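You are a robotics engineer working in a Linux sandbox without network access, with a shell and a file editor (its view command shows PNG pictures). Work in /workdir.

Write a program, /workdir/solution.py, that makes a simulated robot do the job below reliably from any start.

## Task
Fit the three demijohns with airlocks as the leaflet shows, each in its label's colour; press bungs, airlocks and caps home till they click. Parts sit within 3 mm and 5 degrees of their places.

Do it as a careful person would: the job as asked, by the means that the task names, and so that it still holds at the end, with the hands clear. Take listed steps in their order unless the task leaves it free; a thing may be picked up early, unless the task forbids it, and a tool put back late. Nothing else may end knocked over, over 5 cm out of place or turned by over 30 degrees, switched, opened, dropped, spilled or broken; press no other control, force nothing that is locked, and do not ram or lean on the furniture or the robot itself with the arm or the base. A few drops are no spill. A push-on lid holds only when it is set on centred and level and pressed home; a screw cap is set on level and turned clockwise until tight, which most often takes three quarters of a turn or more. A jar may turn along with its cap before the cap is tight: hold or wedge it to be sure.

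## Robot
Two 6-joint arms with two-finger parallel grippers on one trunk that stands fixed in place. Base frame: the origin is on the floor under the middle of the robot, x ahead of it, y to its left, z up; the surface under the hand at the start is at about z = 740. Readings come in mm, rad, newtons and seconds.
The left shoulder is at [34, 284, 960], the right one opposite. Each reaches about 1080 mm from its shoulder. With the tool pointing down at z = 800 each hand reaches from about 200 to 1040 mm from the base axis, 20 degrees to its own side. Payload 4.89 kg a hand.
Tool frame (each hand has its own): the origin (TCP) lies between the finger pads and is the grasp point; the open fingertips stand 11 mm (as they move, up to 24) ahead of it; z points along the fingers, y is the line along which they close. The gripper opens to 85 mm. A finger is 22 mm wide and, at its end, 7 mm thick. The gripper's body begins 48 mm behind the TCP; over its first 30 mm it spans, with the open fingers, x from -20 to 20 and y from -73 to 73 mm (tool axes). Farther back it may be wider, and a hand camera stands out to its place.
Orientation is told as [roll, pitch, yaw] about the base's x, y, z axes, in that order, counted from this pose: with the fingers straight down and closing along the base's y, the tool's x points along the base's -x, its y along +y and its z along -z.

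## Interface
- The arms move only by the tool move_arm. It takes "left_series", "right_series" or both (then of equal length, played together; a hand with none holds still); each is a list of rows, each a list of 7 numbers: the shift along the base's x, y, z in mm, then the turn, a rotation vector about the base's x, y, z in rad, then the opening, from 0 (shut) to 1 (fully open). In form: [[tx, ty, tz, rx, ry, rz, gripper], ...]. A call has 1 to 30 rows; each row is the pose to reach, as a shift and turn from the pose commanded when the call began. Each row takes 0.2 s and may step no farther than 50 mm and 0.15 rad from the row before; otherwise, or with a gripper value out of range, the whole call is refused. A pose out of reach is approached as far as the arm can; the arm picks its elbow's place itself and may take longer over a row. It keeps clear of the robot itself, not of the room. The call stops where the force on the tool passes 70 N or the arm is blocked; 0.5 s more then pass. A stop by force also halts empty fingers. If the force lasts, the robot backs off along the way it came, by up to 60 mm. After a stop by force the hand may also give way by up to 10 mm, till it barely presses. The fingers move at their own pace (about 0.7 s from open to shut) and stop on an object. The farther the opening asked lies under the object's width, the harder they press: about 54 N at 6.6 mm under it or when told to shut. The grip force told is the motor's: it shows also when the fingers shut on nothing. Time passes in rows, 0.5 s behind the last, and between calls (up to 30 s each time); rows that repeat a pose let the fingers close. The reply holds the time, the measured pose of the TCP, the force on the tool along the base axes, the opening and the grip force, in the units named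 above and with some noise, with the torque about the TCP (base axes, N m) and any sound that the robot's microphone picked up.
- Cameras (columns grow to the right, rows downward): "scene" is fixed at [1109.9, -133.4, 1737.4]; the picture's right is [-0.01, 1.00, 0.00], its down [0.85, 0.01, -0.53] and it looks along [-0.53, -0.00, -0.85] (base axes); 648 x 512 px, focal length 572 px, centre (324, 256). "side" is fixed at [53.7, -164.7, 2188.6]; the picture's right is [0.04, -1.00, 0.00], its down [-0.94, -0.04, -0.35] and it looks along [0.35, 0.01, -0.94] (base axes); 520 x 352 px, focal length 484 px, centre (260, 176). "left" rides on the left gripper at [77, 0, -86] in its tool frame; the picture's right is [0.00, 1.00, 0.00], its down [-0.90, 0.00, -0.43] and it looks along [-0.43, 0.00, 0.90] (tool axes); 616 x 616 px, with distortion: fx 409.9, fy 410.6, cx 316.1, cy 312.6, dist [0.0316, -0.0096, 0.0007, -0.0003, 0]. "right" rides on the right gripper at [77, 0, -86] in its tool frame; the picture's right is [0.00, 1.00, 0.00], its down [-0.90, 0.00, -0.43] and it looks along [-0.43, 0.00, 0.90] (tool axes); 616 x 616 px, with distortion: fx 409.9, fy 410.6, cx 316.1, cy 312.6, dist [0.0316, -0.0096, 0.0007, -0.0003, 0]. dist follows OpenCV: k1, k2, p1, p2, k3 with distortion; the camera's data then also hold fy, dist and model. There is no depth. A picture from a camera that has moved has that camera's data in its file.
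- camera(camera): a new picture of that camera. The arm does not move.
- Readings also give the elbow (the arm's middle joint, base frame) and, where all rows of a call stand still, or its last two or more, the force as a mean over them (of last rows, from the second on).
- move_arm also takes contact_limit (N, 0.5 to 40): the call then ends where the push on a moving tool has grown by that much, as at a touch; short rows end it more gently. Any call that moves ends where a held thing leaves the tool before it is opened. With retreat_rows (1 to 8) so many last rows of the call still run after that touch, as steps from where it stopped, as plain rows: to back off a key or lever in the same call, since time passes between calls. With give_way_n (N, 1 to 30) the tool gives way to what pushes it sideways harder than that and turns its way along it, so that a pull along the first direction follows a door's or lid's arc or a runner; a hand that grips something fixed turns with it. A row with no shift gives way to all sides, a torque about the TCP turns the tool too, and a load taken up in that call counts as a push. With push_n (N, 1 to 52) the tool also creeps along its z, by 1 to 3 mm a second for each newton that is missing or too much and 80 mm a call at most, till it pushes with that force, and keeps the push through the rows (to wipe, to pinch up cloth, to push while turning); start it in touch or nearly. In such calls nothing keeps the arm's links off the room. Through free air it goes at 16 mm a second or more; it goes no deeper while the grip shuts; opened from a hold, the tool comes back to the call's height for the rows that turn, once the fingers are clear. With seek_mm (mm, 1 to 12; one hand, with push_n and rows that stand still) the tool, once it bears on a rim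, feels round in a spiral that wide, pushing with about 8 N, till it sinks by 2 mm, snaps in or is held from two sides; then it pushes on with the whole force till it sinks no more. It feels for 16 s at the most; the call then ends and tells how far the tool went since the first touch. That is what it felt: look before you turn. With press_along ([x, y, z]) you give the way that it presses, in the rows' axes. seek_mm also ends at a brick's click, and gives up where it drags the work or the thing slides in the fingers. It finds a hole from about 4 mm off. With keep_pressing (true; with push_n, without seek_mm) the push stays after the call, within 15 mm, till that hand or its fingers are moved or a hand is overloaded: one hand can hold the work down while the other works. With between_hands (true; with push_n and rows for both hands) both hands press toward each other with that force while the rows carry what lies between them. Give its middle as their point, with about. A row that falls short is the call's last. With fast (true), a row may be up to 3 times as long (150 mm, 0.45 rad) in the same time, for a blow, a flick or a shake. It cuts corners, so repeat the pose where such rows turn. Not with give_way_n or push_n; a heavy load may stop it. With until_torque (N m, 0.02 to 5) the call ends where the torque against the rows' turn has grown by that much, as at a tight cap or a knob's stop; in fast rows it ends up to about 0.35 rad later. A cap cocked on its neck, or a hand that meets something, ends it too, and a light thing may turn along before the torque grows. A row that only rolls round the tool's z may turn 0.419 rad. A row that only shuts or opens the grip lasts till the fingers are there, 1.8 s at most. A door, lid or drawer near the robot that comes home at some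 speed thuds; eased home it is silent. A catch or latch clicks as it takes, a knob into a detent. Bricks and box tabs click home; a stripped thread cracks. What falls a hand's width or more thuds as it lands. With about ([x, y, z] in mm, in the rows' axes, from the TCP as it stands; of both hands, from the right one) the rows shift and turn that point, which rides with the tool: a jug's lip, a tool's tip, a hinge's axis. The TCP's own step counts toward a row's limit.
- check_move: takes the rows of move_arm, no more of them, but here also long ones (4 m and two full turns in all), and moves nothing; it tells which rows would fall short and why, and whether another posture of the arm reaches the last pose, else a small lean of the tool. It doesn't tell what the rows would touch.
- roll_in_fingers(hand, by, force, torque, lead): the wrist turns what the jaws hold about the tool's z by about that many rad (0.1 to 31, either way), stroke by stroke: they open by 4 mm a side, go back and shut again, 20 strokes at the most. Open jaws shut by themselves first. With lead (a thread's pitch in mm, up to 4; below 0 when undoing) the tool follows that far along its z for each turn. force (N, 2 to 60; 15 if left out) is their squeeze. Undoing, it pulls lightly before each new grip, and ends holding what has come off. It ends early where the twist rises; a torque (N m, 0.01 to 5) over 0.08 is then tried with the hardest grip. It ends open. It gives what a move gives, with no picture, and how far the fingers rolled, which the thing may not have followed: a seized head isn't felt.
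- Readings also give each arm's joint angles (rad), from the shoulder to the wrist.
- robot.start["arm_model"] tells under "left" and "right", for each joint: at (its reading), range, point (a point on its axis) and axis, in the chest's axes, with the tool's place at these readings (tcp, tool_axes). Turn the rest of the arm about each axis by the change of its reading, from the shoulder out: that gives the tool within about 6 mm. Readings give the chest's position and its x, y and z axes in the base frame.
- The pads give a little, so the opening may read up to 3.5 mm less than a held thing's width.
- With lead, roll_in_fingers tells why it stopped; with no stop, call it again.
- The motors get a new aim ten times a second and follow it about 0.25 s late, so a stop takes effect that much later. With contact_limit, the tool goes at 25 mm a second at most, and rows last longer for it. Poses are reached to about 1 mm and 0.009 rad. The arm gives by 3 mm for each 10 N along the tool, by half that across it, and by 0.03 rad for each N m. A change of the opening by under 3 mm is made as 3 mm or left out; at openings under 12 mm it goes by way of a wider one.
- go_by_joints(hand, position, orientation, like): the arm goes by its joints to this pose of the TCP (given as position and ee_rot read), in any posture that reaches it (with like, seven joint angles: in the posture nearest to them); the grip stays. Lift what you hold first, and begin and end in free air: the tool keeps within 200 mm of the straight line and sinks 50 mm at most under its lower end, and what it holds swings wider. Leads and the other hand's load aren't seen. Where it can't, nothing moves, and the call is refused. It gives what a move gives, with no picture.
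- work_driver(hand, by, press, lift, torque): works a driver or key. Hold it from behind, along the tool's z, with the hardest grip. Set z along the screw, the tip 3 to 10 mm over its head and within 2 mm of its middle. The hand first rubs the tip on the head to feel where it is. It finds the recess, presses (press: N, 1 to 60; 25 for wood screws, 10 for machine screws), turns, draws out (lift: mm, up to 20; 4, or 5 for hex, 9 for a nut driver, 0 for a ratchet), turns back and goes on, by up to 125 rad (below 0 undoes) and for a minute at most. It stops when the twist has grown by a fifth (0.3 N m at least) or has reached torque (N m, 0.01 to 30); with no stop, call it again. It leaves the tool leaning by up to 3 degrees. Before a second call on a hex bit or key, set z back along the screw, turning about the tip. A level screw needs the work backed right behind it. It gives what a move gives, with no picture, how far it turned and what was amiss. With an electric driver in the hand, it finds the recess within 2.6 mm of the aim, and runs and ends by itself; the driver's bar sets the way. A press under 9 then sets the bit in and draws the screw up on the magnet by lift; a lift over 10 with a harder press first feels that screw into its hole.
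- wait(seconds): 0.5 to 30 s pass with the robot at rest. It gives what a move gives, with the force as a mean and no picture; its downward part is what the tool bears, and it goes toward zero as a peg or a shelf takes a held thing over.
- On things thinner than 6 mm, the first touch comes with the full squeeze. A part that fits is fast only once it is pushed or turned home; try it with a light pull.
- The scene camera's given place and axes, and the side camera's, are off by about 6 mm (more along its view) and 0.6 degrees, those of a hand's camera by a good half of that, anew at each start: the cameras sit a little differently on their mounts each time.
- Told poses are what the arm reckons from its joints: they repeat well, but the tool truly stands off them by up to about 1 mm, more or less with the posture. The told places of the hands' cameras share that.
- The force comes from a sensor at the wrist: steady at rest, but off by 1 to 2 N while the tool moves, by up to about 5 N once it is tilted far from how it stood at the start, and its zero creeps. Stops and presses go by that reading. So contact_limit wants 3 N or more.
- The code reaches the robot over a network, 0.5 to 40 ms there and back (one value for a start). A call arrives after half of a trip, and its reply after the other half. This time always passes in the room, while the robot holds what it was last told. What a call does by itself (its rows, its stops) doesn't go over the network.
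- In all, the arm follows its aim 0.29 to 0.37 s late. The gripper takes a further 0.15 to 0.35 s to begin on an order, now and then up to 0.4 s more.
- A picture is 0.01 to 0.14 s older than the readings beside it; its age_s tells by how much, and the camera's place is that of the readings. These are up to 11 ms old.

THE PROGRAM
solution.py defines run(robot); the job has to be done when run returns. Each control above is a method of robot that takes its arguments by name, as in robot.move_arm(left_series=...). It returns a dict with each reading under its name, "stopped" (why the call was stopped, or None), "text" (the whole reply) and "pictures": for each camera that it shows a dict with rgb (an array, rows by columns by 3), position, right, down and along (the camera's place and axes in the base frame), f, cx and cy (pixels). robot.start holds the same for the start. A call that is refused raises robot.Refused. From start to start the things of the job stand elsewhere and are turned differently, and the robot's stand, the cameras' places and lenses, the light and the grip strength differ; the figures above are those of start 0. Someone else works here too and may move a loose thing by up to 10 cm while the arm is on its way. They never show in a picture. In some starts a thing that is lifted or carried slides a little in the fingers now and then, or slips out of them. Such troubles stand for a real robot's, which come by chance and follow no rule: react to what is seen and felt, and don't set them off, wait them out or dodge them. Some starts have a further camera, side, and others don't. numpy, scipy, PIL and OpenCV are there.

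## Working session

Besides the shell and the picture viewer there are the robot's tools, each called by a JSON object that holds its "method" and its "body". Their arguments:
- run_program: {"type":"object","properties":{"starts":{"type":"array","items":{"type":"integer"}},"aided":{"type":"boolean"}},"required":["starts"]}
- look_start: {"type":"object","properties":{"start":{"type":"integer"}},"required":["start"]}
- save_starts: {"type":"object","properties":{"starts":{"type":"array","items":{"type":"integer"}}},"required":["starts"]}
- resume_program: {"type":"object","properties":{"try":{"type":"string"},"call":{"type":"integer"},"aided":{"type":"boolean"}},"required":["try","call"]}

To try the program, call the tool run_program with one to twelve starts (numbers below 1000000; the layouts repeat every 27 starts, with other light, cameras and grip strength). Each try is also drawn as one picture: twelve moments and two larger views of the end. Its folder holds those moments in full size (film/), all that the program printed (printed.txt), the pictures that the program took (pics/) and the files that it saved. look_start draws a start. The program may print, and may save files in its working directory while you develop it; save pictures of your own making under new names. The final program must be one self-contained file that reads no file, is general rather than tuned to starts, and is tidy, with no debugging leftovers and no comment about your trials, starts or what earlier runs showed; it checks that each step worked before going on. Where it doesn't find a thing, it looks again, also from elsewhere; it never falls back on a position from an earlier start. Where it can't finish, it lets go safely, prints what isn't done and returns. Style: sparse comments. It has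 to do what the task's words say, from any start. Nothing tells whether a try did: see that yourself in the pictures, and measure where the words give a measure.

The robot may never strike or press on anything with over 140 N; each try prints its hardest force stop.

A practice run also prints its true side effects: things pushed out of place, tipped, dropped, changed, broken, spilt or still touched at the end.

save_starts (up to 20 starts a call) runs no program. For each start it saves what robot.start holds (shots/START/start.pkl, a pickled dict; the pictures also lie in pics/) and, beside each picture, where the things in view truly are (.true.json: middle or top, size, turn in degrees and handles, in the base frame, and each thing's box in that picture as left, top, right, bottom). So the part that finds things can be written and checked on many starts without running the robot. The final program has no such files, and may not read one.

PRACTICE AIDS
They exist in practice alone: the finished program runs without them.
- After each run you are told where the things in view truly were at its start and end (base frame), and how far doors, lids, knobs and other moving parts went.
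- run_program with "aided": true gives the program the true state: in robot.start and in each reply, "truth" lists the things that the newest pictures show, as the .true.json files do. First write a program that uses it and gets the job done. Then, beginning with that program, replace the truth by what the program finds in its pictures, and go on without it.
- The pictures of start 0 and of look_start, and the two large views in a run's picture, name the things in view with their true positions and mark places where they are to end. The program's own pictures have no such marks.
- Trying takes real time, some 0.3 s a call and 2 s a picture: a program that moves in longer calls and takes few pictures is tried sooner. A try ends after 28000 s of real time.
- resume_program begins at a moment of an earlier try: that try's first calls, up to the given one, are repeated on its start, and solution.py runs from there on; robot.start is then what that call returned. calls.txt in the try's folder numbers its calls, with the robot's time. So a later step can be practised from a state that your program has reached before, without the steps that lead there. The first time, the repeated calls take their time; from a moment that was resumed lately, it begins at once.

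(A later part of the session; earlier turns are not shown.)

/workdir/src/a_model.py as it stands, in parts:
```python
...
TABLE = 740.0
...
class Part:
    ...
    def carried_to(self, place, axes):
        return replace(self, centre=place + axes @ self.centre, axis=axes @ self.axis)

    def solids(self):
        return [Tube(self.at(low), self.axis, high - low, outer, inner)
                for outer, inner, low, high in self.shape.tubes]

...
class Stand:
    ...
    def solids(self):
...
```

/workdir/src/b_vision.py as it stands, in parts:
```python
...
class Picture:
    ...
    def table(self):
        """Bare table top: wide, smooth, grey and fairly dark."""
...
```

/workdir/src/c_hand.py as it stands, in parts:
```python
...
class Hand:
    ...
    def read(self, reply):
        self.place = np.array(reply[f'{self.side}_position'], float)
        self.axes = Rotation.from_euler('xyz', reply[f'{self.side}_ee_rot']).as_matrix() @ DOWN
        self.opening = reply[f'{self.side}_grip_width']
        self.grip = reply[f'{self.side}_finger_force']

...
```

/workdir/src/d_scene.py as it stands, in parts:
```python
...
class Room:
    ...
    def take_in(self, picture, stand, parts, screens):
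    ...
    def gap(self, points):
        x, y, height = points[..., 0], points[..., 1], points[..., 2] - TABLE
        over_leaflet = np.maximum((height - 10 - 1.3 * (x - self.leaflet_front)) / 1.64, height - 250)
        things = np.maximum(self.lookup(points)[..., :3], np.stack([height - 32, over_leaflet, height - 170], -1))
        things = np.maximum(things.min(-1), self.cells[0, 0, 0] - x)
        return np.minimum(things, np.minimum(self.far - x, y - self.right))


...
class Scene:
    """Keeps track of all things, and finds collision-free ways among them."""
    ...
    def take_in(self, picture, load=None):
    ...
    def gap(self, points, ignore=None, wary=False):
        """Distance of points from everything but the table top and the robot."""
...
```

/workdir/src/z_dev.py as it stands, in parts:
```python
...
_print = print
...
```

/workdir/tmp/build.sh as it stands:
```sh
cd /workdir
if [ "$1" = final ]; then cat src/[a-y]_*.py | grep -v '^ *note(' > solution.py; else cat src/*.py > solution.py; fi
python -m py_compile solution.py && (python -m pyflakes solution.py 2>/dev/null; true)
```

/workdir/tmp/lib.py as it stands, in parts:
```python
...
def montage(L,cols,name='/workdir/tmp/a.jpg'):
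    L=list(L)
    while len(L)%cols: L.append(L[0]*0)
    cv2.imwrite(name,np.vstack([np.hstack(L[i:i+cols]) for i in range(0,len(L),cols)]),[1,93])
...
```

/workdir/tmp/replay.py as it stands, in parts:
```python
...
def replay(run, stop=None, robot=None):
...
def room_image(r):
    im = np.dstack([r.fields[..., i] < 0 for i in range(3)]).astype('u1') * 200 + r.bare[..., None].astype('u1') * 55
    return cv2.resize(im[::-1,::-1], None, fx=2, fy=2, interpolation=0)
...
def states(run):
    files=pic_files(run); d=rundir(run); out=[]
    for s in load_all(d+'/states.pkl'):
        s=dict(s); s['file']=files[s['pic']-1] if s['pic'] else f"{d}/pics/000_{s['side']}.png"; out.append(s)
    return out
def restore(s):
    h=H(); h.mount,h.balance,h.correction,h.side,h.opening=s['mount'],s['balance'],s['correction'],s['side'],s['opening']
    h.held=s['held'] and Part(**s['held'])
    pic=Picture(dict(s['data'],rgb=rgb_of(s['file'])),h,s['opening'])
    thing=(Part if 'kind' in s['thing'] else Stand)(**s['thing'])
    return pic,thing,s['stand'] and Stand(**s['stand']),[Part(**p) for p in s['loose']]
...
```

```bash
cd /workdir; cat > tmp/d3.py <<'E'
exec(open('/workdir/tmp/replay.py').read())
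note=lambda *a:None
L=[]
for arg in sys.argv[1:]:
    run,last=arg.split(','); sc=Scene([]); seen=set(); S=[s for s in states(run) if s['tag']=='stand' and s['pic']<=int(last)]
    corr={s['side']:s['correction'] for s in S}
    for s in S:
        if s['pic'] in seen: continue
        seen.add(s['pic']); s['correction']=corr[s['side']]
        pic,t,st,lo=restore(s); sc.stand=st
        if pic.eye[2]>TABLE+200 and pic.table.mean()>.05:
            load=pic.hand.held and pic.hand.held.carried_to(pic.tool_place,pic.tool_axes)
            sc.room.take_in(pic,st,[p for p in lo if p.score>.7],st.solids()+(load.solids() if load else []))
    r=sc.room; w=r.fields[...,0]<0; c=r.cells[w]; _print(run,r.far,r.right,r.leaflet_front,'wood',c.min(0),c.max(0),w.sum(),'gap',r.gap(np.array([[795.,-380,745]])))
    L.append(room_image(r))
montage(L,2)
E
python tmp/d3.py 21:20,77 21:15,110 21:13,80 21:23,140
```

```text
21:20 1205.0 -770.0 1010.0 wood [ 250. -665.  740.] [1130.  495.  740.] 2665 gap [-2.5]
21:15 1160.0 -725.0 930.0 wood [ 250. -645.  740.] [1165.  540.  740.] 1131 gap [-2.5]
21:13 1155.0 -725.0 910.0 wood [ 250. -595.  740.] [1160.  540.  740.] 976 gap [-2.5]
21:23 1255.0 -825.0 1025.0 wood [ 250. -645.  740.] [1080.  445.  740.] 3118 gap [59.42]
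```

View /workdir/tmp/a.jpg

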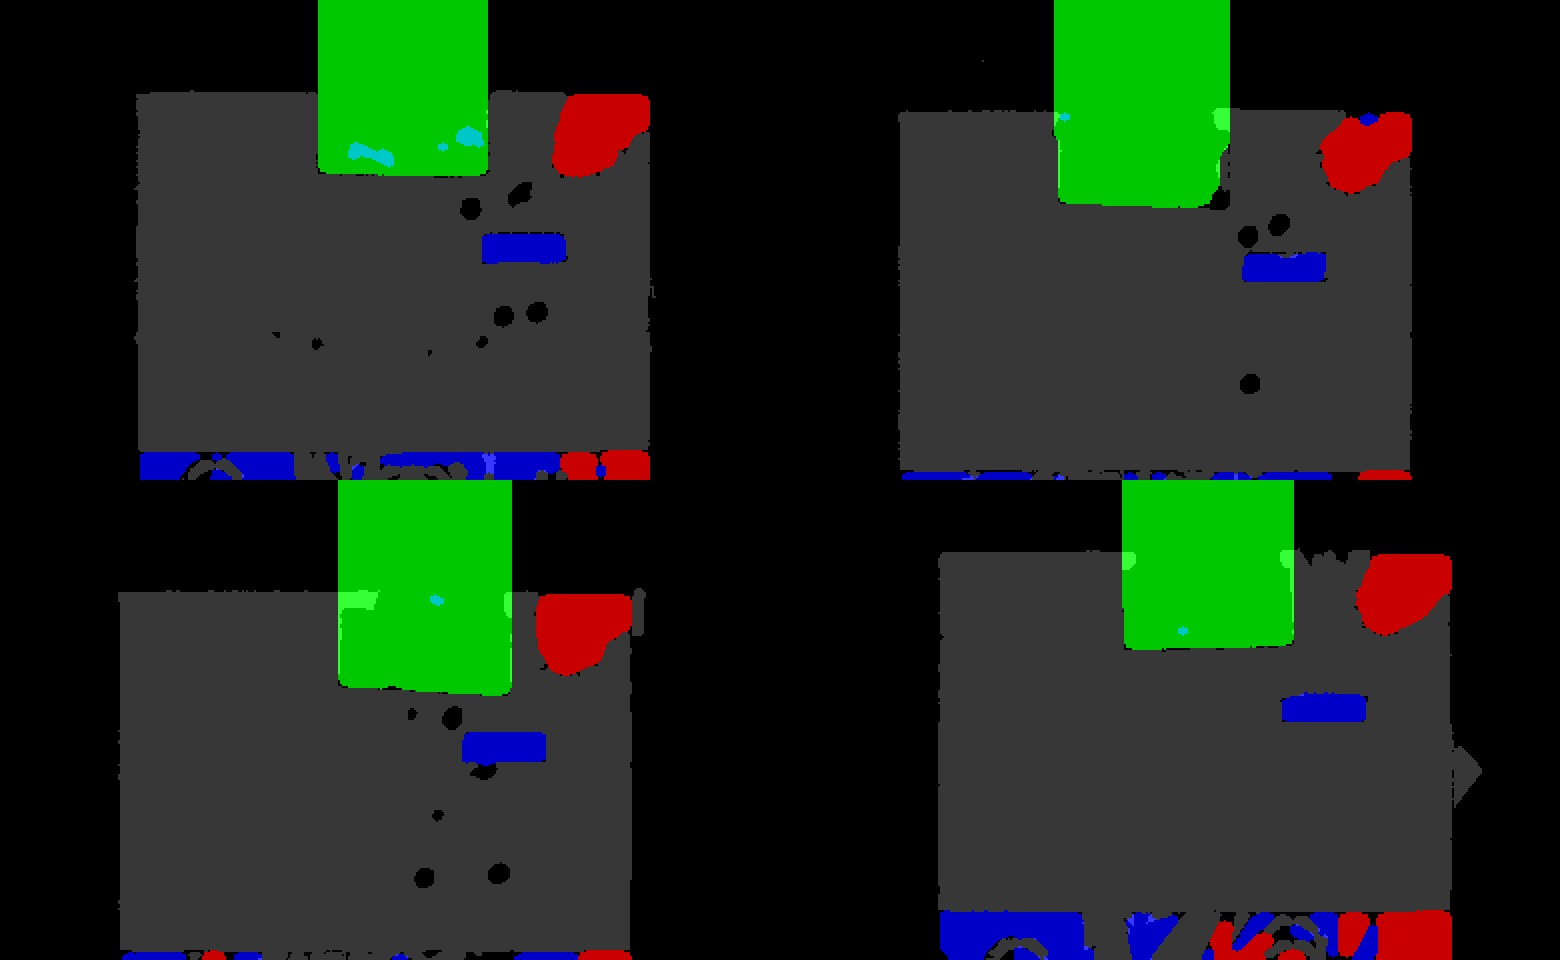

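```bash
cd /workdir; bash tmp/build.sh; python -m pyflakes solution.py 2>/dev/null | head; cp -r src old/src_run22; (python tmp/f1.py 0 3 5 8 > tmp/o1.txt & python tmp/f1.py 20 23 24 26 > tmp/o2.txt; wait); cat tmp/o1.txt tmp/o2.txt
```

```text
0 [ 670. -140.] r0/41 r0/20 r15/18 r0/16 l0/46 l0/16 r15/33 r0/19 r15/36 r0/60 l0/60 r15/19 r0/42 r0/42 r0/41 12
3 [ 770. -240.] r0/33 r15/18 l15/39 r0/21 r0/15 r0/53 r0/21 Sr15/24 r15/39 r0/53 r0/60 r15/19 r0/42 r15/17 r0/42 9
5 [ 770. -190.] r15/25 r0/13 l0/41 r0/34 l15/51 r0/18 r0/14 r15/21 r0/26 r0/16 r0/59 r0/30 r0/17 [NONE yellow cap [ 257. -204.]] r0/42 10
8 [ 820. -140.] Sl15/26 r10/7 l0/41 r0/53 r0/27 l15/46 r10/13 r15/39 r15/28 Sl0/18 r0/36 r15/52 r0/42 r0/24 Sr45/8 13
20 [ 770. -140.] r0/14 l15/39 l0/32 r0/43 r0/53 l0/53 r15/39 r21/33 r15/38 r0/35 r0/49 r15/17 r0/20 r0/42 r0/13 8
23 [ 820. -190.] r15/10 r15/29 l15/16 r0/53 l30/46 r0/22 r21/29 r15/28 r0/23 r0/14 r15/20 r0/60 r0/42 r15/18 r0/42 8
24 [820. -90.] r15/20 r15/14 l0/41 r0/21 l15/33 l0/53 r15/22 r21/22 r15/39 l30/19 r0/26 r15/52 r0/42 r0/32 r15/40 11
26 [ 770. -240.] r0/17 r0/19 r0/31 r0/53 r0/53 r0/14 r15/39 r0/18 r0/12 r0/60 r0/60 r15/20 r0/42 r0/28 r15/28 9
```

{"method": "run_program", "body": {"starts": [13,14,15,18,20,21,25,26,1,3], "aided": true}}

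```text
start 13: the program ran to its end; ended at 1168 s after 476 calls; force stops 1, the hardest at 70 N; side effects: none; picture: runs/022_start13/film.png
truly, at the start (base frame, mm): red neck collar middle [580.0, 24.0, 746.0], turned -62.0 degrees; bell float middle [860.0, -180.0, 755.0], turned -71.0 degrees; yellow neck collar middle [972.0, 118.0, 746.0], turned -87.0 degrees; bell float middle [606.0, -245.0, 755.0], turned -49.0 degrees; blue neck collar middle [598.0, 228.0, 746.0], turned 64.0 degrees; bell float middle [636.0, -369.0, 755.0], turned 108.0 degrees; red bung middle [558.0, 333.0, 754.0], turned -114.0 degrees; red airlock middle [709.0, -360.0, 759.0], turned -72.0 degrees; red dust cap middle [459.0, -396.0, 750.0], turned -64.0 degrees; yellow bung middle [838.0, 1.0, 754.0], turned -171.0 degrees; yellow airlock middle [636.0, -510.0, 759.0], turned -70.0 degrees; yellow dust cap middle [847.0, -282.0, 750.0], turned -98.0 degrees; blue bung middle [537.0, -134.0, 754.0], turned 168.0 degrees; blue airlock middle [859.0, -109.0, 759.0], turned 110.0 degrees; blue dust cap middle [448.0, -210.0, 750.0], turned -99.0 degrees; demijohn stand middle [720.0, -90.0, 827.0], turned -90.0 degrees
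truly, at the end (base frame, mm): 
Trying again: the red airlock is not in the fingers
Trying again: the yellow collar is not in the fingers
Trying again: the yellow airlock is not in the fingers
Trying again: the red airlock is not between the fingers
Trying again: the white float is not in the fingers
All three demijohns are fitted.
calls 476 pics 120 clock 1168 real 1445 in robot 919

start 14: the program ran to its end; ended at 2334 s after 1045 calls; force stops 1, the hardest at 70 N; side effects: none; picture: runs/022_start14/film.png
truly, at the start (base frame, mm): red neck collar middle [573.0, 144.0, 746.0], turned 1.0 degrees; bell float middle [603.0, -269.0, 755.0], turned -148.0 degrees; yellow neck collar middle [712.0, 144.0, 746.0], turned -99.0 degrees; bell float middle [834.0, -146.0, 755.0], turned 74.0 degrees; blue neck collar middle [597.0, -11.0, 746.0], turned 161.0 degrees; bell float middle [864.0, -94.0, 755.0], turned 119.0 degrees; red bung middle [448.0, 5.0, 754.0], turned 7.0 degrees; red airlock middle [666.0, -558.0, 759.0], turned 105.0 degrees; red dust cap middle [524.0, -459.0, 750.0], turned 92.0 degrees; yellow bung middle [500.0, 286.0, 754.0], turned -90.0 degrees; yellow airlock middle [656.0, -374.0, 759.0], turned 54.0 degrees; yellow dust cap middle [941.0, -381.0, 750.0], turned -177.0 degrees; blue bung middle [675.0, 252.0, 754.0], turned -159.0 degrees; blue airlock middle [841.0, -305.0, 759.0], turned 101.0 degrees; blue dust cap middle [570.0, -162.0, 750.0], turned -108.0 degrees; demijohn stand middle [720.0, -90.0, 827.0], turned -90.0 degrees
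truly, at the end (base frame, mm): red neck collar middle [720.0, 30.0, 898.0], turned 1.0 degrees; bell float middle [452.0, -1.0, 751.0], turned 178.0 degrees; yellow neck collar middle [721.0, -90.0, 898.0], turned -98.0 degrees; bell float middle [720.0, -210.0, 964.0], turned 75.0 degrees; blue neck collar middle [720.0, -210.0, 898.0], turned 163.0 degrees; bell float middle [720.0, -90.0, 964.0], turned 119.0 degrees; red bung middle [720.0, 30.0, 914.0], turned 6.0 degrees; red airlock middle [720.0, 30.0, 942.0], turned 172.0 degrees; red dust cap middle [524.0, -459.0, 750.0], turned 92.0 degrees; yellow bung middle [720.0, -90.0, 914.0], turned -90.0 degrees; yellow airlock middle [720.0, -90.0, 942.0], turned -164.0 degrees; yellow dust cap middle [941.0, -381.0, 750.0], turned -177.0 degrees; blue bung middle [720.0, -210.0, 914.0], turned -158.0 degrees; blue airlock middle [720.0, -210.0, 942.0], turned 163.0 degrees; blue dust cap middle [570.0, -162.0, 750.0], turned -108.0 degrees
Trying again: the blue collar is not in the fingers
Trying again: the red airlock is not in the fingers
Trying again: the white float is not in the fingers
Trying again: things keep changing
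Trying again: the white float is turned otherwise than it seemed
Trying again: things keep changing
Trying again: things keep changing
Trying again: things keep changing
Trying again: things keep changing
Not done: red float, red cap, yellow cap, blue cap
calls 1045 pics 280 clock 2334 real 2325 in robot 1746

start 15: the program ran to its end; ended at 1244 s after 544 calls; force stops 0; side effects: none; picture: runs/022_start15/film.png
truly, at the start (base frame, mm): red neck collar middle [915.0, 199.0, 746.0], turned 3.0 degrees; bell float middle [573.0, -138.0, 755.0], turned -60.0 degrees; yellow neck collar middle [427.0, 147.0, 746.0], turned 90.0 degrees; bell float middle [568.0, -337.0, 755.0], turned -154.0 degrees; blue neck collar middle [564.0, 271.0, 746.0], turned 53.0 degrees; bell float middle [853.0, -43.0, 755.0], turned 61.0 degrees; red bung middle [855.0, 113.0, 754.0], turned -109.0 degrees; red airlock middle [488.0, -168.0, 759.0], turned 41.0 degrees; red dust cap middle [484.0, -325.0, 750.0], turned 115.0 degrees; yellow bung middle [704.0, 201.0, 754.0], turned -163.0 degrees; yellow airlock middle [858.0, -160.0, 759.0], turned -139.0 degrees; yellow dust cap middle [878.0, -397.0, 750.0], turned -14.0 degrees; blue bung middle [573.0, -60.0, 754.0], turned -90.0 degrees; blue airlock middle [401.0, -285.0, 759.0], turned -65.0 degrees; blue dust cap middle [850.0, -320.0, 750.0], turned 38.0 degrees; demijohn stand middle [720.0, -90.0, 827.0], turned -90.0 degrees
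truly, at the end (base frame, mm): red neck collar middle [720.0, 30.0, 898.0], turned 3.0 degrees; bell float middle [720.0, -210.0, 964.0], turned -59.0 degrees; yellow neck collar middle [720.0, -89.0, 898.0], turned 90.0 degrees; bell float middle [720.0, -89.0, 964.0], turned -155.0 degrees; blue neck collar middle [720.0, -210.0, 898.0], turned 53.0 degrees; bell float middle [722.0, 31.0, 964.0], turned 178.0 degrees; red bung middle [720.0, 30.0, 914.0], turned -107.0 degrees; red airlock middle [720.0, 30.0, 942.0], turned 153.0 degrees; red dust cap middle [720.0, 30.0, 976.0], turned 113.0 degrees; yellow bung middle [720.0, -90.0, 914.0], turned -165.0 degrees; yellow airlock middle [720.0, -90.0, 942.0], turned 130.0 degrees; yellow dust cap middle [720.0, -90.0, 976.0], turned -9.0 degrees; blue bung middle [720.0, -210.0, 914.0], turned -90.0 degrees; blue airlock middle [720.0, -210.0, 942.0], turned 150.0 degrees; blue dust cap middle [720.0, -210.0, 976.0], turned 42.0 degrees
Trying again: the yellow collar is not in the fingers
Trying again: the yellow airlock is not in the fingers
Trying again: the red airlock is not in the fingers
Trying again: the white float is not in the fingers
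Trying again: there is no free grasp of the white float
All three demijohns are fitted.
calls 544 pics 147 clock 1244 real 1471 in robot 993

start 18: the program ran to its end; ended at 1381 s after 597 calls; force stops 0; side effects: al cap0 on the floor; picture: runs/022_start18/film.png
truly, at the start (base frame, mm): red neck collar middle [451.0, -140.0, 746.0], turned 123.0 degrees; bell float middle [405.0, -39.0, 755.0], turned 98.0 degrees; yellow neck collar middle [814.0, -20.0, 746.0], turned -102.0 degrees; bell float middle [854.0, -160.0, 755.0], turned -27.0 degrees; blue neck collar middle [588.0, 74.0, 746.0], turned -42.0 degrees; bell float middle [798.0, -479.0, 755.0], turned -40.0 degrees; red bung middle [716.0, -14.0, 754.0], turned 72.0 degrees; red airlock middle [783.0, -351.0, 759.0], turned 162.0 degrees; red dust cap middle [543.0, -490.0, 750.0], turned 122.0 degrees; yellow bung middle [717.0, 65.0, 754.0], turned 47.0 degrees; yellow airlock middle [559.0, -631.0, 759.0], turned 164.0 degrees; yellow dust cap middle [914.0, -458.0, 750.0], turned 126.0 degrees; blue bung middle [529.0, -255.0, 754.0], turned 115.0 degrees; blue airlock middle [623.0, -537.0, 759.0], turned 74.0 degrees; blue dust cap middle [455.0, -301.0, 750.0], turned 28.0 degrees; demijohn stand middle [670.0, -240.0, 827.0], turned -90.0 degrees
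truly, at the end (base frame, mm): red neck collar middle [670.0, -120.0, 898.0], turned 123.0 degrees; bell float middle [671.0, -121.0, 964.0], turned 98.0 degrees; yellow neck collar middle [671.0, -240.0, 898.0], turned -105.0 degrees; bell float middle [670.0, -240.0, 964.0], turned -25.0 degrees; blue neck collar middle [670.0, -360.0, 898.0], turned -43.0 degrees; bell float middle [671.0, -360.0, 964.0], turned -40.0 degrees; red bung middle [670.0, -120.0, 914.0], turned 71.0 degrees; red airlock middle [670.0, -120.0, 942.0], turned -163.0 degrees; red dust cap middle [218.0, -111.0, 10.0], turned -173.0 degrees; yellow bung middle [670.0, -240.0, 914.0], turned 46.0 degrees; yellow airlock middle [670.0, -240.0, 942.0], turned 180.0 degrees; yellow dust cap middle [671.0, -240.0, 976.0], turned 128.0 degrees; blue bung middle [670.0, -360.0, 914.0], turned 115.0 degrees; blue airlock middle [670.0, -360.0, 942.0], turned 175.0 degrees; blue dust cap middle [670.0, -360.0, 976.0], turned 30.0 degrees
Trying again: the yellow collar is not in the fingers
Trying again: the white float is not in the fingers
Trying again: the yellow cap is not in the fingers
Trying again: the red airlock is not between the fingers
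Trying again: the red cap is not in the fingers
Trying again: the red cap is not on the table
Trying again: the red cap is not home
Trying again: the red cap is not on the table
Trying again: the red cap is not home
Trying again: the red cap is not on the table
Trying again: the red cap is not home
Trying again: the red cap is not on the table
Not done: red cap
calls 597 pics 178 clock 1381 real 1527 in robot 1075

start 20: the program ran to its end; ended at 1058 s after 445 calls; force stops 1, the hardest at 70 N; side effects: none; picture: runs/022_start20/film.png
truly, at the start (base frame, mm): red neck collar middle [632.0, 139.0, 746.0], turned 115.0 degrees; bell float middle [590.0, -357.0, 755.0], turned -77.0 degrees; yellow neck collar middle [779.0, 162.0, 746.0], turned -21.0 degrees; bell float middle [586.0, 54.0, 755.0], turned -170.0 degrees; blue neck collar middle [882.0, -51.0, 746.0], turned 75.0 degrees; bell float middle [877.0, -257.0, 755.0], turned 133.0 degrees; red bung middle [895.0, 140.0, 754.0], turned -50.0 degrees; red airlock middle [954.0, -452.0, 759.0], turned -50.0 degrees; red dust cap middle [920.0, -330.0, 750.0], turned -160.0 degrees; yellow bung middle [462.0, -95.0, 754.0], turned 65.0 degrees; yellow airlock middle [763.0, -633.0, 759.0], turned -134.0 degrees; yellow dust cap middle [664.0, -494.0, 750.0], turned 31.0 degrees; blue bung middle [504.0, 1.0, 754.0], turned 103.0 degrees; blue airlock middle [583.0, -207.0, 759.0], turned 51.0 degrees; blue dust cap middle [652.0, -408.0, 750.0], turned 4.0 degrees; demijohn stand middle [770.0, -140.0, 827.0], turned -90.0 degrees
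truly, at the end (base frame, mm): red neck collar middle [770.0, -20.0, 898.0], turned 114.0 degrees; bell float middle [771.0, -19.0, 964.0], turned -78.0 degrees; yellow neck collar middle [770.0, -140.0, 898.0], turned -21.0 degrees; bell float middle [771.0, -139.0, 964.0], turned -170.0 degrees; blue neck collar middle [770.0, -260.0, 898.0], turned -164.0 degrees; bell float middle [771.0, -259.0, 964.0], turned 132.0 degrees; red bung middle [770.0, -20.0, 914.0], turned -49.0 degrees; red airlock middle [770.0, -20.0, 942.0], turned -165.0 degrees; red dust cap middle [770.0, -20.0, 976.0], turned -160.0 degrees; yellow bung middle [770.0, -140.0, 914.0], turned 66.0 degrees; yellow airlock middle [770.0, -140.0, 942.0], turned 119.0 degrees; yellow dust cap middle [770.0, -140.0, 976.0], turned 31.0 degrees; blue bung middle [770.0, -260.0, 914.0], turned 103.0 degrees; blue airlock middle [770.0, -260.0, 942.0], turned 50.0 degrees; blue dust cap middle [770.0, -260.0, 976.0], turned 4.0 degrees
Trying again: the blue collar is not in the fingers
Trying again: the yellow collar is not in the fingers
Trying again: the blue airlock is not in the fingers
Trying again: the yellow airlock is not in the fingers
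Trying again: the blue cap is not in the fingers
All three demijohns are fitted.
calls 445 pics 109 clock 1058 real 1298 in robot 854

start 21: the program ran to its end; ended at 1341 s after 598 calls; force stops 0; side effects: none; picture: runs/022_start21/film.png
truly, at the start (base frame, mm): red neck collar middle [622.0, 182.0, 746.0], turned 143.0 degrees; bell float middle [370.0, -89.0, 755.0], turned 110.0 degrees; yellow neck collar middle [816.0, -75.0, 746.0], turned -26.0 degrees; bell float middle [836.0, -197.0, 755.0], turned -37.0 degrees; blue neck collar middle [369.0, 16.0, 746.0], turned 58.0 degrees; bell float middle [428.0, -505.0, 755.0], turned 23.0 degrees; red bung middle [663.0, 65.0, 754.0], turned -122.0 degrees; red airlock middle [365.0, -345.0, 759.0], turned -52.0 degrees; red dust cap middle [524.0, -387.0, 750.0], turned -138.0 degrees; yellow bung middle [542.0, -31.0, 754.0], turned 60.0 degrees; yellow airlock middle [816.0, -461.0, 759.0], turned 171.0 degrees; yellow dust cap middle [626.0, -539.0, 750.0], turned -74.0 degrees; blue bung middle [615.0, -14.0, 754.0], turned -77.0 degrees; blue airlock middle [819.0, -349.0, 759.0], turned -54.0 degrees; blue dust cap middle [525.0, -244.0, 750.0], turned -97.0 degrees; demijohn stand middle [670.0, -240.0, 827.0], turned -90.0 degrees
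truly, at the end (base frame, mm): red neck collar middle [670.0, -120.0, 898.0], turned 143.0 degrees; bell float middle [670.0, -240.0, 964.0], turned 110.0 degrees; yellow neck collar middle [670.0, -240.0, 898.0], turned -26.0 degrees; bell float middle [671.0, -120.0, 964.0], turned 104.0 degrees; blue neck collar middle [670.0, -359.0, 898.0], turned 58.0 degrees; bell float middle [671.0, -359.0, 964.0], turned 24.0 degrees; red bung middle [670.0, -120.0, 914.0], turned -122.0 degrees; red airlock middle [670.0, -120.0, 942.0], turned -89.0 degrees; red dust cap middle [524.0, -387.0, 750.0], turned -138.0 degrees; yellow bung middle [670.0, -240.0, 914.0], turned 60.0 degrees; yellow airlock middle [670.0, -240.0, 942.0], turned -180.0 degrees; yellow dust cap middle [626.0, -539.0, 750.0], turned -74.0 degrees; blue bung middle [670.0, -360.0, 914.0], turned -76.0 degrees; blue airlock middle [670.0, -360.0, 942.0], turned 149.0 degrees; blue dust cap middle [65.0, -189.0, 56.0], turned -168.0 degrees
Trying again: the red airlock is not in the fingers
Trying again: something is in the way of the red airlock
Trying again: the white float is not in the fingers
Trying again: the white float is turned otherwise than it seemed
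Trying again: the blue cap is not in the fingers
Trying again: the blue cap is not on the table
Trying again: the blue cap is not home
Trying again: the blue cap is not on the table
Trying again: the blue cap is not home
Trying again: the blue cap is not on the table
Trying again: the blue cap is not home
Trying again: the blue cap is not on the table
Trying again: the blue cap is not home
Not done: red cap, yellow cap, blue cap
calls 598 pics 181 clock 1341 real 1645 in robot 1182

start 25: the program ran to its end; ended at 1035 s after 467 calls; force stops 0; side effects: none; picture: runs/022_start25/film.png
truly, at the start (base frame, mm): red neck collar middle [823.0, 97.0, 746.0], turned 91.0 degrees; bell float middle [495.0, -258.0, 755.0], turned -123.0 degrees; yellow neck collar middle [843.0, -155.0, 746.0], turned -168.0 degrees; bell float middle [488.0, -342.0, 755.0], turned -124.0 degrees; blue neck collar middle [657.0, 235.0, 746.0], turned 178.0 degrees; bell float middle [622.0, -168.0, 755.0], turned -77.0 degrees; red bung middle [835.0, -1.0, 754.0], turned 166.0 degrees; red airlock middle [579.0, -322.0, 759.0], turned 142.0 degrees; red dust cap middle [788.0, -673.0, 750.0], turned -31.0 degrees; yellow bung middle [471.0, 170.0, 754.0], turned 179.0 degrees; yellow airlock middle [863.0, -463.0, 759.0], turned 135.0 degrees; yellow dust cap middle [696.0, -478.0, 750.0], turned 171.0 degrees; blue bung middle [901.0, 121.0, 754.0], turned 91.0 degrees; blue airlock middle [459.0, -515.0, 759.0], turned 74.0 degrees; blue dust cap middle [582.0, -58.0, 750.0], turned -76.0 degrees; demijohn stand middle [720.0, -190.0, 827.0], turned -90.0 degrees
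truly, at the end (base frame, mm): red neck collar middle [720.0, -70.0, 898.0], turned 91.0 degrees; bell float middle [720.0, -309.0, 964.0], turned -126.0 degrees; yellow neck collar middle [721.0, -189.0, 898.0], turned -167.0 degrees; bell float middle [721.0, -190.0, 964.0], turned -124.0 degrees; blue neck collar middle [721.0, -310.0, 898.0], turned 72.0 degrees; bell float middle [721.0, -70.0, 964.0], turned 169.0 degrees; red bung middle [720.0, -70.0, 914.0], turned 165.0 degrees; red airlock middle [720.0, -70.0, 942.0], turned -178.0 degrees; red dust cap middle [720.0, -70.0, 976.0], turned 44.0 degrees; yellow bung middle [720.0, -190.0, 914.0], turned 179.0 degrees; yellow airlock middle [720.0, -190.0, 942.0], turned -151.0 degrees; yellow dust cap middle [720.0, -190.0, 976.0], turned 168.0 degrees; blue bung middle [720.0, -310.0, 914.0], turned 46.0 degrees; blue airlock middle [720.0, -310.0, 942.0], turned -167.0 degrees; blue dust cap middle [720.0, -310.0, 976.0], turned -75.0 degrees
Trying again: the blue collar is not between the fingers
Trying again: the red bung is not in the fingers
Trying again: the blue airlock is not in the fingers
Trying again: the white float is not in the fingers
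Trying again: the red cap is not in the fingers
All three demijohns are fitted.
calls 467 pics 118 clock 1035 real 1314 in robot 847

start 26: the program ran to its end; ended at 975 s after 435 calls; force stops 1, the hardest at 70 N; side effects: none; picture: runs/022_start26/film.png
truly, at the start (base frame, mm): red neck collar middle [607.0, 17.0, 746.0], turned 94.0 degrees; bell float middle [491.0, -176.0, 755.0], turned 79.0 degrees; yellow neck collar middle [723.0, 10.0, 746.0], turned 1.0 degrees; bell float middle [595.0, -579.0, 755.0], turned 177.0 degrees; blue neck collar middle [907.0, -148.0, 746.0], turned -56.0 degrees; bell float middle [677.0, -357.0, 755.0], turned 8.0 degrees; red bung middle [883.0, -258.0, 754.0], turned -72.0 degrees; red airlock middle [640.0, -273.0, 759.0], turned -179.0 degrees; red dust cap middle [938.0, -391.0, 750.0], turned -35.0 degrees; yellow bung middle [568.0, 117.0, 754.0], turned 17.0 degrees; yellow airlock middle [912.0, -633.0, 759.0], turned 45.0 degrees; yellow dust cap middle [649.0, -429.0, 750.0], turned -42.0 degrees; blue bung middle [504.0, 16.0, 754.0], turned -48.0 degrees; blue airlock middle [493.0, -503.0, 759.0], turned -17.0 degrees; blue dust cap middle [705.0, -534.0, 750.0], turned -75.0 degrees; demijohn stand middle [770.0, -240.0, 827.0], turned -90.0 degrees
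truly, at the end (base frame, mm): red neck collar middle [771.0, -120.0, 898.0], turned 94.0 degrees; bell float middle [770.0, -120.0, 964.0], turned 79.0 degrees; yellow neck collar middle [771.0, -240.0, 898.0], turned 1.0 degrees; bell float middle [770.0, -359.0, 964.0], turned 177.0 degrees; blue neck collar middle [771.0, -360.0, 898.0], turned -50.0 degrees; red bung middle [770.0, -120.0, 914.0], turned 46.0 degrees; red airlock middle [770.0, -120.0, 942.0], turned -165.0 degrees; red dust cap middle [770.0, -120.0, 976.0], turned -30.0 degrees; yellow bung middle [770.0, -240.0, 914.0], turned 16.0 degrees; yellow airlock middle [770.0, -240.0, 942.0], turned -180.0 degrees; yellow dust cap middle [770.0, -240.0, 976.0], turned -76.0 degrees; blue bung middle [770.0, -360.0, 914.0], turned -47.0 degrees; blue airlock middle [770.0, -360.0, 942.0], turned -78.0 degrees; blue dust cap middle [770.0, -360.0, 976.0], turned -79.0 degrees
Trying again: the blue collar is not in the fingers
Trying again: the blue airlock is not in the fingers
Trying again: the blue cap is not in the fingers
Trying again: the red cap is not in the fingers
All three demijohns are fitted.
calls 435 pics 108 clock 975 real 1285 in robot 812

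start 1: the program ran to its end; ended at 1168 s after 490 calls; force stops 0; side effects: none; picture: runs/022_start1/film.png
truly, at the start (base frame, mm): red neck collar middle [843.0, 191.0, 746.0], turned 26.0 degrees; bell float middle [955.0, 26.0, 755.0], turned -172.0 degrees; yellow neck collar middle [661.0, -60.0, 746.0], turned -13.0 degrees; bell float middle [671.0, 76.0, 755.0], turned 154.0 degrees; blue neck collar middle [889.0, -88.0, 746.0], turned 87.0 degrees; bell float middle [722.0, -393.0, 755.0], turned -63.0 degrees; red bung middle [587.0, 87.0, 754.0], turned 91.0 degrees; red airlock middle [613.0, -542.0, 759.0], turned -116.0 degrees; red dust cap middle [918.0, -452.0, 750.0], turned 178.0 degrees; yellow bung middle [759.0, 141.0, 754.0], turned 165.0 degrees; yellow airlock middle [701.0, -461.0, 759.0], turned -165.0 degrees; yellow dust cap middle [537.0, -399.0, 750.0], turned -21.0 degrees; blue bung middle [577.0, -155.0, 754.0], turned -140.0 degrees; blue airlock middle [912.0, -197.0, 759.0], turned -27.0 degrees; blue dust cap middle [504.0, -153.0, 750.0], turned -8.0 degrees; demijohn stand middle [770.0, -140.0, 827.0], turned -90.0 degrees
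truly, at the end (base frame, mm): red neck collar middle [770.0, -20.0, 898.0], turned 25.0 degrees; bell float middle [770.0, -19.0, 964.0], turned -173.0 degrees; yellow neck collar middle [771.0, -140.0, 898.0], turned 158.0 degrees; bell float middle [770.0, -140.0, 964.0], turned 155.0 degrees; blue neck collar middle [770.0, -261.0, 898.0], turned -33.0 degrees; bell float middle [770.0, -260.0, 964.0], turned -63.0 degrees; red bung middle [770.0, -20.0, 914.0], turned 90.0 degrees; red airlock middle [770.0, -20.0, 942.0], turned 121.0 degrees; red dust cap middle [770.0, -20.0, 976.0], turned 178.0 degrees; yellow bung middle [770.0, -140.0, 914.0], turned 165.0 degrees; yellow airlock middle [770.0, -140.0, 942.0], turned -163.0 degrees; blue bung middle [770.0, -260.0, 914.0], turned -140.0 degrees; blue airlock middle [770.0, -260.0, 942.0], turned 78.0 degrees; blue dust cap middle [770.0, -260.0, 976.0], turned -7.0 degrees
Trying again: the blue airlock is not between the fingers
Trying again: the white float is not where it was
Trying again: the yellow collar is not in the fingers
Trying again: the red collar is not in the fingers
Trying again: the red airlock is not in the fingers
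Trying again: the yellow cap is not in the fingers
All three demijohns are fitted.
calls 490 pics 125 clock 1168 real 1446 in robot 936

start 3: the program ran to its end; ended at 1044 s after 466 calls; force stops 0; side effects: none; picture: runs/022_start3/film.png
truly, at the start (base frame, mm): red neck collar middle [787.0, 89.0, 746.0], turned -26.0 degrees; bell float middle [610.0, -229.0, 755.0], turned -95.0 degrees; yellow neck collar middle [935.0, 4.0, 746.0], turned -136.0 degrees; bell float middle [553.0, -58.0, 755.0], turned -160.0 degrees; blue neck collar middle [630.0, -42.0, 746.0], turned -1.0 degrees; bell float middle [882.0, -268.0, 755.0], turned 156.0 degrees; red bung middle [649.0, 202.0, 754.0], turned -59.0 degrees; red airlock middle [514.0, -327.0, 759.0], turned -172.0 degrees; red dust cap middle [575.0, -627.0, 750.0], turned -77.0 degrees; yellow bung middle [617.0, 137.0, 754.0], turned 9.0 degrees; yellow airlock middle [873.0, -717.0, 759.0], turned 90.0 degrees; yellow dust cap middle [883.0, -390.0, 750.0], turned -72.0 degrees; blue bung middle [617.0, 68.0, 754.0], turned 138.0 degrees; blue airlock middle [726.0, -511.0, 759.0], turned -115.0 degrees; blue dust cap middle [605.0, -504.0, 750.0], turned 36.0 degrees
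truly, at the end (base frame, mm): red neck collar middle [769.0, -120.0, 898.0], turned -26.0 degrees; bell float middle [770.0, -241.0, 964.0], turned -97.0 degrees; yellow neck collar middle [770.0, -240.0, 898.0], turned -135.0 degrees; bell float middle [771.0, -120.0, 964.0], turned -160.0 degrees; blue neck collar middle [770.0, -360.0, 898.0], turned -1.0 degrees; bell float middle [770.0, -360.0, 964.0], turned 157.0 degrees; red bung middle [770.0, -120.0, 914.0], turned -60.0 degrees; red airlock middle [770.0, -120.0, 942.0], turned -154.0 degrees; red dust cap middle [770.0, -120.0, 976.0], turned -77.0 degrees; yellow bung middle [770.0, -240.0, 914.0], turned 8.0 degrees; yellow airlock middle [770.0, -240.0, 942.0], turned 38.0 degrees; yellow dust cap middle [770.0, -240.0, 976.0], turned 94.0 degrees; blue bung middle [770.0, -360.0, 914.0], turned 138.0 degrees; blue airlock middle [770.0, -360.0, 942.0], turned -180.0 degrees; blue dust cap middle [770.0, -360.0, 976.0], turned 39.0 degrees
Trying again: the yellow collar is not in the fingers
Trying again: the red bung is not in the fingers
Trying again: the yellow airlock is not in the fingers
Trying again: the red airlock is not in the fingers
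All three demijohns are fitted.
calls 466 pics 124 clock 1044 real 1299 in robot 834
```

```bash
cd /workdir; grep -h "DROP.*cap" runs/02[012]_*/log.txt | cut -c1-110; grep -B3 -A2 -h "passed\|70 N" runs/022_start{13,20,26}/log.txt | cut -c1-170 | head -24; sed -n '/DROP white float/,$p' runs/022_start14/log.txt | grep -v "stand \(left\|right\)\|stopped in" | cut -c1-175 | head -60
```

```text
[381 p98 857s] DROP yellow cap row 9 of 11 at [ 669.2 -139.8 1066.9]
[418 p104 926s] DROP yellow cap row 4 of 7 at [ 681.3 -242.1 1067.6]
[368 p89 860s] DROP yellow cap row 1 of 3 at [ 877.1 -611.3  800.8]
[495 p125 1057s] DROP red cap row 14 of 16 at [ 668.1  -18.3 1066.5]
[510 p128 1162s] DROP red cap row 9 of 11 at [ 657.  -296.3 1030.8]
[443 p111 1020s] DROP blue cap row 0 of 11 at [659.2 122.8 869.1]
[492 p122 1127s] DROP red cap row 1 of 3 at [ 593.  -167.6  803.1]
[434 p112 1056s] DROP yellow cap row 9 of 15 at [ 715.3 -167.3 1081.3]
[358 p87 813s] DROP yellow cap row 1 of 3 at [ 913.7 -458.6  800.8]
[397 p97 925s] DROP red cap row 1 of 16 at [ 601.7 -415.3 1048.5]
[375 p93 910s] DROP blue cap row 0 of 3 at [ 651.5 -406.7  800.8]
[387 p97 883s] DROP blue cap row 2 of 6 at [ 670.6 -359.8 1067.1]
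[435 p110 983s] DROP red cap row 1 of 3 at [ 788.1 -674.5  803.1]
[355 p89 801s] DROP blue cap row 0 of 3 at [ 705.5 -532.8  800.8]
[404 p100 914s] DROP red cap row 5 of 9 at [ 937.8 -576.1  831.2]
[199 p57 542s] stand right 0.73/409 [719.9 -92.2] -0.0
[202 p57 549s]    . stopped in row 10 (right hand): the force on the tool changed by as much as was asked; the commanded pose now lies on the row's line, as far along as 
[202 p57 549s] touched 1.0 4.7  F [-1.3, 1.2, 1.4] w 24.4 0.2
[203 p57 550s]    . heard: snap | stopped in row 5 (right hand): the force on the tool passed its limit at 70 N (the readings are from after the stop); the commanded pose
[203 p57 550s] pressed -0.2 click F [-0.9, 1.8, 3.1] w 24.4 0.1
[205 p57 553s] ===== bung red real 782 in robot 355
--
[205 p53 533s] stand left 0.67/431 [ 769.9 -138.5] 0.1 err [-0.1  1.5] 0.1
[208 p53 540s]    . stopped in row 9 (left hand): the force on the tool changed by as much as was asked; the commanded pose now lies on the row's line, as far along as th
[208 p53 540s] touched 1.0 5.7  F [0.8, 0.2, 1.4] w 24.5 0.2
[209 p53 542s]    . heard: snap | stopped in row 5 (left hand): the force on the tool passed its limit at 70 N (the readings are from after the stop); the commanded pose 
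[209 p53 542s] pressed -0.5 click F [-0.6, 0.0, 3.6] w 23.9 0.1
[211 p53 544s] ===== airlock blue real 772 in robot 381
--
[127 p40 328s] stand right 0.67/314 [ 770.4 -238.1] 0.1 err [0.4 1.9] 0.1
[130 p40 337s]    . stopped in row 10 (right hand): the force on the tool changed by as much as was asked; the commanded pose now lies on the row's line, as far along as 
[130 p40 337s] touched 1.0 3.9  F [0.2, -0.2, 1.0] w 23.7 0.2
[131 p40 338s]    . heard: snap | stopped in row 5 (right hand): the force on the tool passed its limit at 70 N (the readings are from after the stop); the commanded pose
[131 p40 338s] pressed -0.8 click F [1.2, -0.9, 2.8] w 23.7 0.2
[133 p40 341s] ===== bung yellow real 583 in robot 219
[346 p87 842s] DROP white float row 1 of 9 at [ 694.8 -132.1 1084.8]
[347 p87 844s] !!! Trying again: the white float is not in the fingers
[354 p90 862s] relief white float 0.067 dist 224 err [-1.8  0.3  0.2] tilt 90/90
[358 p91 877s] relief white float 0.014 dist 389 err [ 0.8 -1.2  4.5] tilt 0/90
[364 p93 898s] relief white float 0.071 dist 222 err [-2.   0.8  0.2] tilt 90/90
[368 p94 913s] relief white float 0.016 dist 388 err [ 1.2 -1.5  4.5] tilt 0/90
[370 p95 917s] !!! Trying again: things keep changing
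[375 p97 935s] relief white float 0.067 dist 223 err [-2.   0.6  0.2] tilt 90/90
[379 p98 948s] relief white float 0.015 dist 389 err [ 1.1 -1.1  4.5] tilt 0/90
[385 p100 966s] relief white float 0.074 dist 223 err [-2.3  0.8  0.2] tilt 90/90
[386 p100 968s] grasp left [ 462.9 -208.7  768.2] hover [-25.6  23.8  95.6] z [ 3.7 -3.4 -8.7] x [-6.3  5.9 -5. ] gap 32 held [-2.   0.  20.8] stand err [-1.2 -1.   0.2] tilt 
[388 p101 972s] at grasp 0.71/156 0.57 [ 470.5 -215.1  751.2] err [-2.5  0.9  0.2] tilt 90/90
[388 p101 972s] relief white float 0.101 dist 139 err [-2.5  0.9  0.2] tilt 90/90
[388 p101 972s] !!! Trying again: the white float is turned otherwise than it seemed
[390 p102 975s] relief white float 0.109 dist 169 err [-1.4  0.1  0.2] tilt 90/90
[394 p103 989s] relief white float 0.018 dist 389 err [ 1.1 -1.1  4.5] tilt 0/90
[399 p105 1003s] relief white float 0.061 dist 207 err [0.1 1.1 0.2] tilt 90/90
[402 p106 1012s] relief white float 0.019 dist 389 err [ 1.1 -1.3  4.5] tilt 0/90
[407 p108 1026s] relief white float 0.061 dist 206 err [-0.4  1.1  0.2] tilt 90/90
[407 p108 1026s] !!! Trying again: things keep changing
[408 p109 1026s] relief white float 0.067 dist 207 err [0.7 0.1 0.2] tilt 90/90
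[411 p110 1035s] relief white float 0.011 dist 389 err [ 1.  -1.2  4.5] tilt 0/90
[420 p112 1065s] grasp right [ 463.7 -207.1  766.6] hover [-36.7  33.2  84.5] z [ 5.2 -4.7 -7.1] x [ 5.2 -4.7  7.1] gap 25 held [-2.   0.  19.8] stand err [0.  0.5 0.2] tilt 9
[422 p113 1070s] at grasp 0.71/140 0.96 [ 473.  -215.9  751.2] err [-0.   0.1  0.2] tilt 90/90
[428 p114 1081s] hold 0.74/157 moved [-1.3  0.2 -1.2] 1.6deg err [ 0.7 -0.2  1.4] tilt 2/180 w 22.4 27.4
[429 p114 1082s] lay right [435.9  -8.3 766.2] hover [-31.6 -18.3  64.2] z [ 6.3  3.7 -6.8] x [-5.9 -3.4 -7.3] gap 17 held [-3.4  0.2 19.2]  
[435 p115 1091s] relief white float 0.064 dist 177 err [1.8 1.6 0.5] tilt 0/180
[437 p116 1094s] relief white float 0.101 dist 205 err [1.6 1.3 0.5] tilt 0/180
[438 p116 1095s] grasp right [441.   -5.8 770.7] hover [-30.3 -17.5  95.6] z [ 4.3  2.5 -8.7] x [-7.5 -4.3 -5. ] gap 35 held [-3.   0.  19.3] lay err [1.6 1.3 0.5] tilt 180/18
[440 p117 1100s] at grasp 0.74/125 0.49 [451.1  -0.1 755.5] err [1.1 0.9 0.5] tilt 180/180
[445 p118 1109s] hold 0.73/126 moved [-0.   0.1 -1.2] 0.0deg err [ 0.4 -0.1  0.8] tilt 90/90 w 22.4 26.6
[446 p118 1111s] lay right [450.7  14.5 762.4] hover [  4.2 112.4  95.2] z [-0.3 -8.6 -5. ] x [-0.2 -5.   8.7] gap 14 held [-2.4  0.1 18.1]  
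[452 p119 1124s] relief white float 0.085 dist 262 err [ 0.  -0.3  0.2] tilt 90/90
[454 p120 1130s] relief white float 0.028 dist 202 err [-0.6 -3.9  4.5] tilt 0/90
[459 p122 1145s] relief white float 0.080 dist 223 err [-0.4  2.4  0.2] tilt 90/90
[462 p123 1156s] relief white float 0.032 dist 200 err [-0.5 -3.4  4.5] tilt 0/90
[467 p125 1171s] relief white float 0.081 dist 223 err [-0.3  2.4  0.2] tilt 90/90
[467 p125 1171s] !!! Trying again: things keep changing
[468 p126 1171s] relief white float 0.081 dist 223 err [-0.3  2.3  0.2] tilt 90/90
[471 p127 1182s] relief white float 0.031 dist 199 err [-0.6 -3.8  4.5] tilt 0/90
[476 p129 1193s] relief white float 0.069 dist 207 err [0.3 0.7 0.2] tilt 90/90
[479 p130 1201s] relief white float 0.030 dist 202 err [-0.5 -3.6  4.5] tilt 0/90
[484 p132 1211s] relief white float 0.066 dist 207 err [0.5 1.1 0.2] tilt 90/90
[484 p132 1211s] !!! Trying again: things keep changing
[485 p133 1211s] relief white float 0.092 dist 209 err [ 0.4 -0.6  0.2] tilt 90/90
[488 p134 1225s] relief white float 0.030 dist 216 err [-0.4 -7.5  4.5] tilt 0/90
[494 p136 1243s] grasp right [448.3  12.4 766.6] hover [ 2.1 49.5 84.5] z [-0.3 -7.1 -7.1] x [-0.3 -7.1  7.1] gap 25 held [-2.   0.  19.8] stand err [-0.2  0.8  0.2] tilt 90/9
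[496 p137 1248s] at grasp 0.67/140 0.87 [447.8  -0.1 751.2] err [-0.2  0.9  0.2] tilt 90/90
[501 p138 1258s] hold 0.77/142 moved [-1.2  0.4 -0.8] 1.8deg err [-0.3  0.3  1.5] tilt 2/180 w 22.1 21.4
[502 p138 1259s] lay right [436.2  -8.4 766.1] hover [-31.6 -18.3  64.1] z [ 6.3  3.7 -6.8] x [-5.9 -3.4 -7.3] gap 16 held [-3.3  0.4 19. ]  
[508 p139 1268s] relief white float 0.068 dist 178 err [2.2 1.8 0.5] tilt 0/180
[510 p140 1270s] relief white float 0.139 dist 204 err [0.2 0.9 0.5] tilt 180/180
[511 p140 1272s] grasp right [439.6  -6.3 770.7] hover [-30.4 -17.6  95.5] z [ 4.3  2.5 -8.6] x [-7.5 -4.3 -5. ] gap 34 held [-3.   0.  19.3] lay err [0.2 0.9 0.5] tilt 180/18
[513 p141 1277s] at grasp 0.75/126 0.41 [450.9   0.3 755.5] err [0.9 1.3 0.5] tilt 180/180
[518 p142 1286s] hold 0.67/126 moved [-0.1  0.2 -1.1] -0.0deg err [-0.1 -0.1  0.9] tilt 90/90 w 22.1 21.9
[519 p142 1288s] lay right [450.7  14.1 764. ] hover [  3.8 103.7  90.3] z [-0.3 -8.6 -5. ] x [-0.2 -5.   8.6] gap 16 held [-4.   0.2 18.7]  
[525 p143 1300s] relief white float 0.079 dist 254 err [ 0.3 -0.7  0.2] tilt 90/90
[527 p144 1305s] relief white float 0.030 dist 202 err [-0.1 -4.1  4.5] tilt 0/90
[533 p146 1321s] grasp left [450.8  10.2 766.6] hover [ 2.  49.5 84.5] z [-0.3 -7.1 -7.1] x [-0.3 -7.1  7.1] gap 25 held [-2.   0.  19.8] stand err [ 0.3 -1.4  0.2] tilt 90/90
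[535 p147 1326s] at grasp 0.62/139 0.87 [450.   -2.7 751.2] err [-0.  -1.7  0.2] tilt 90/90
```

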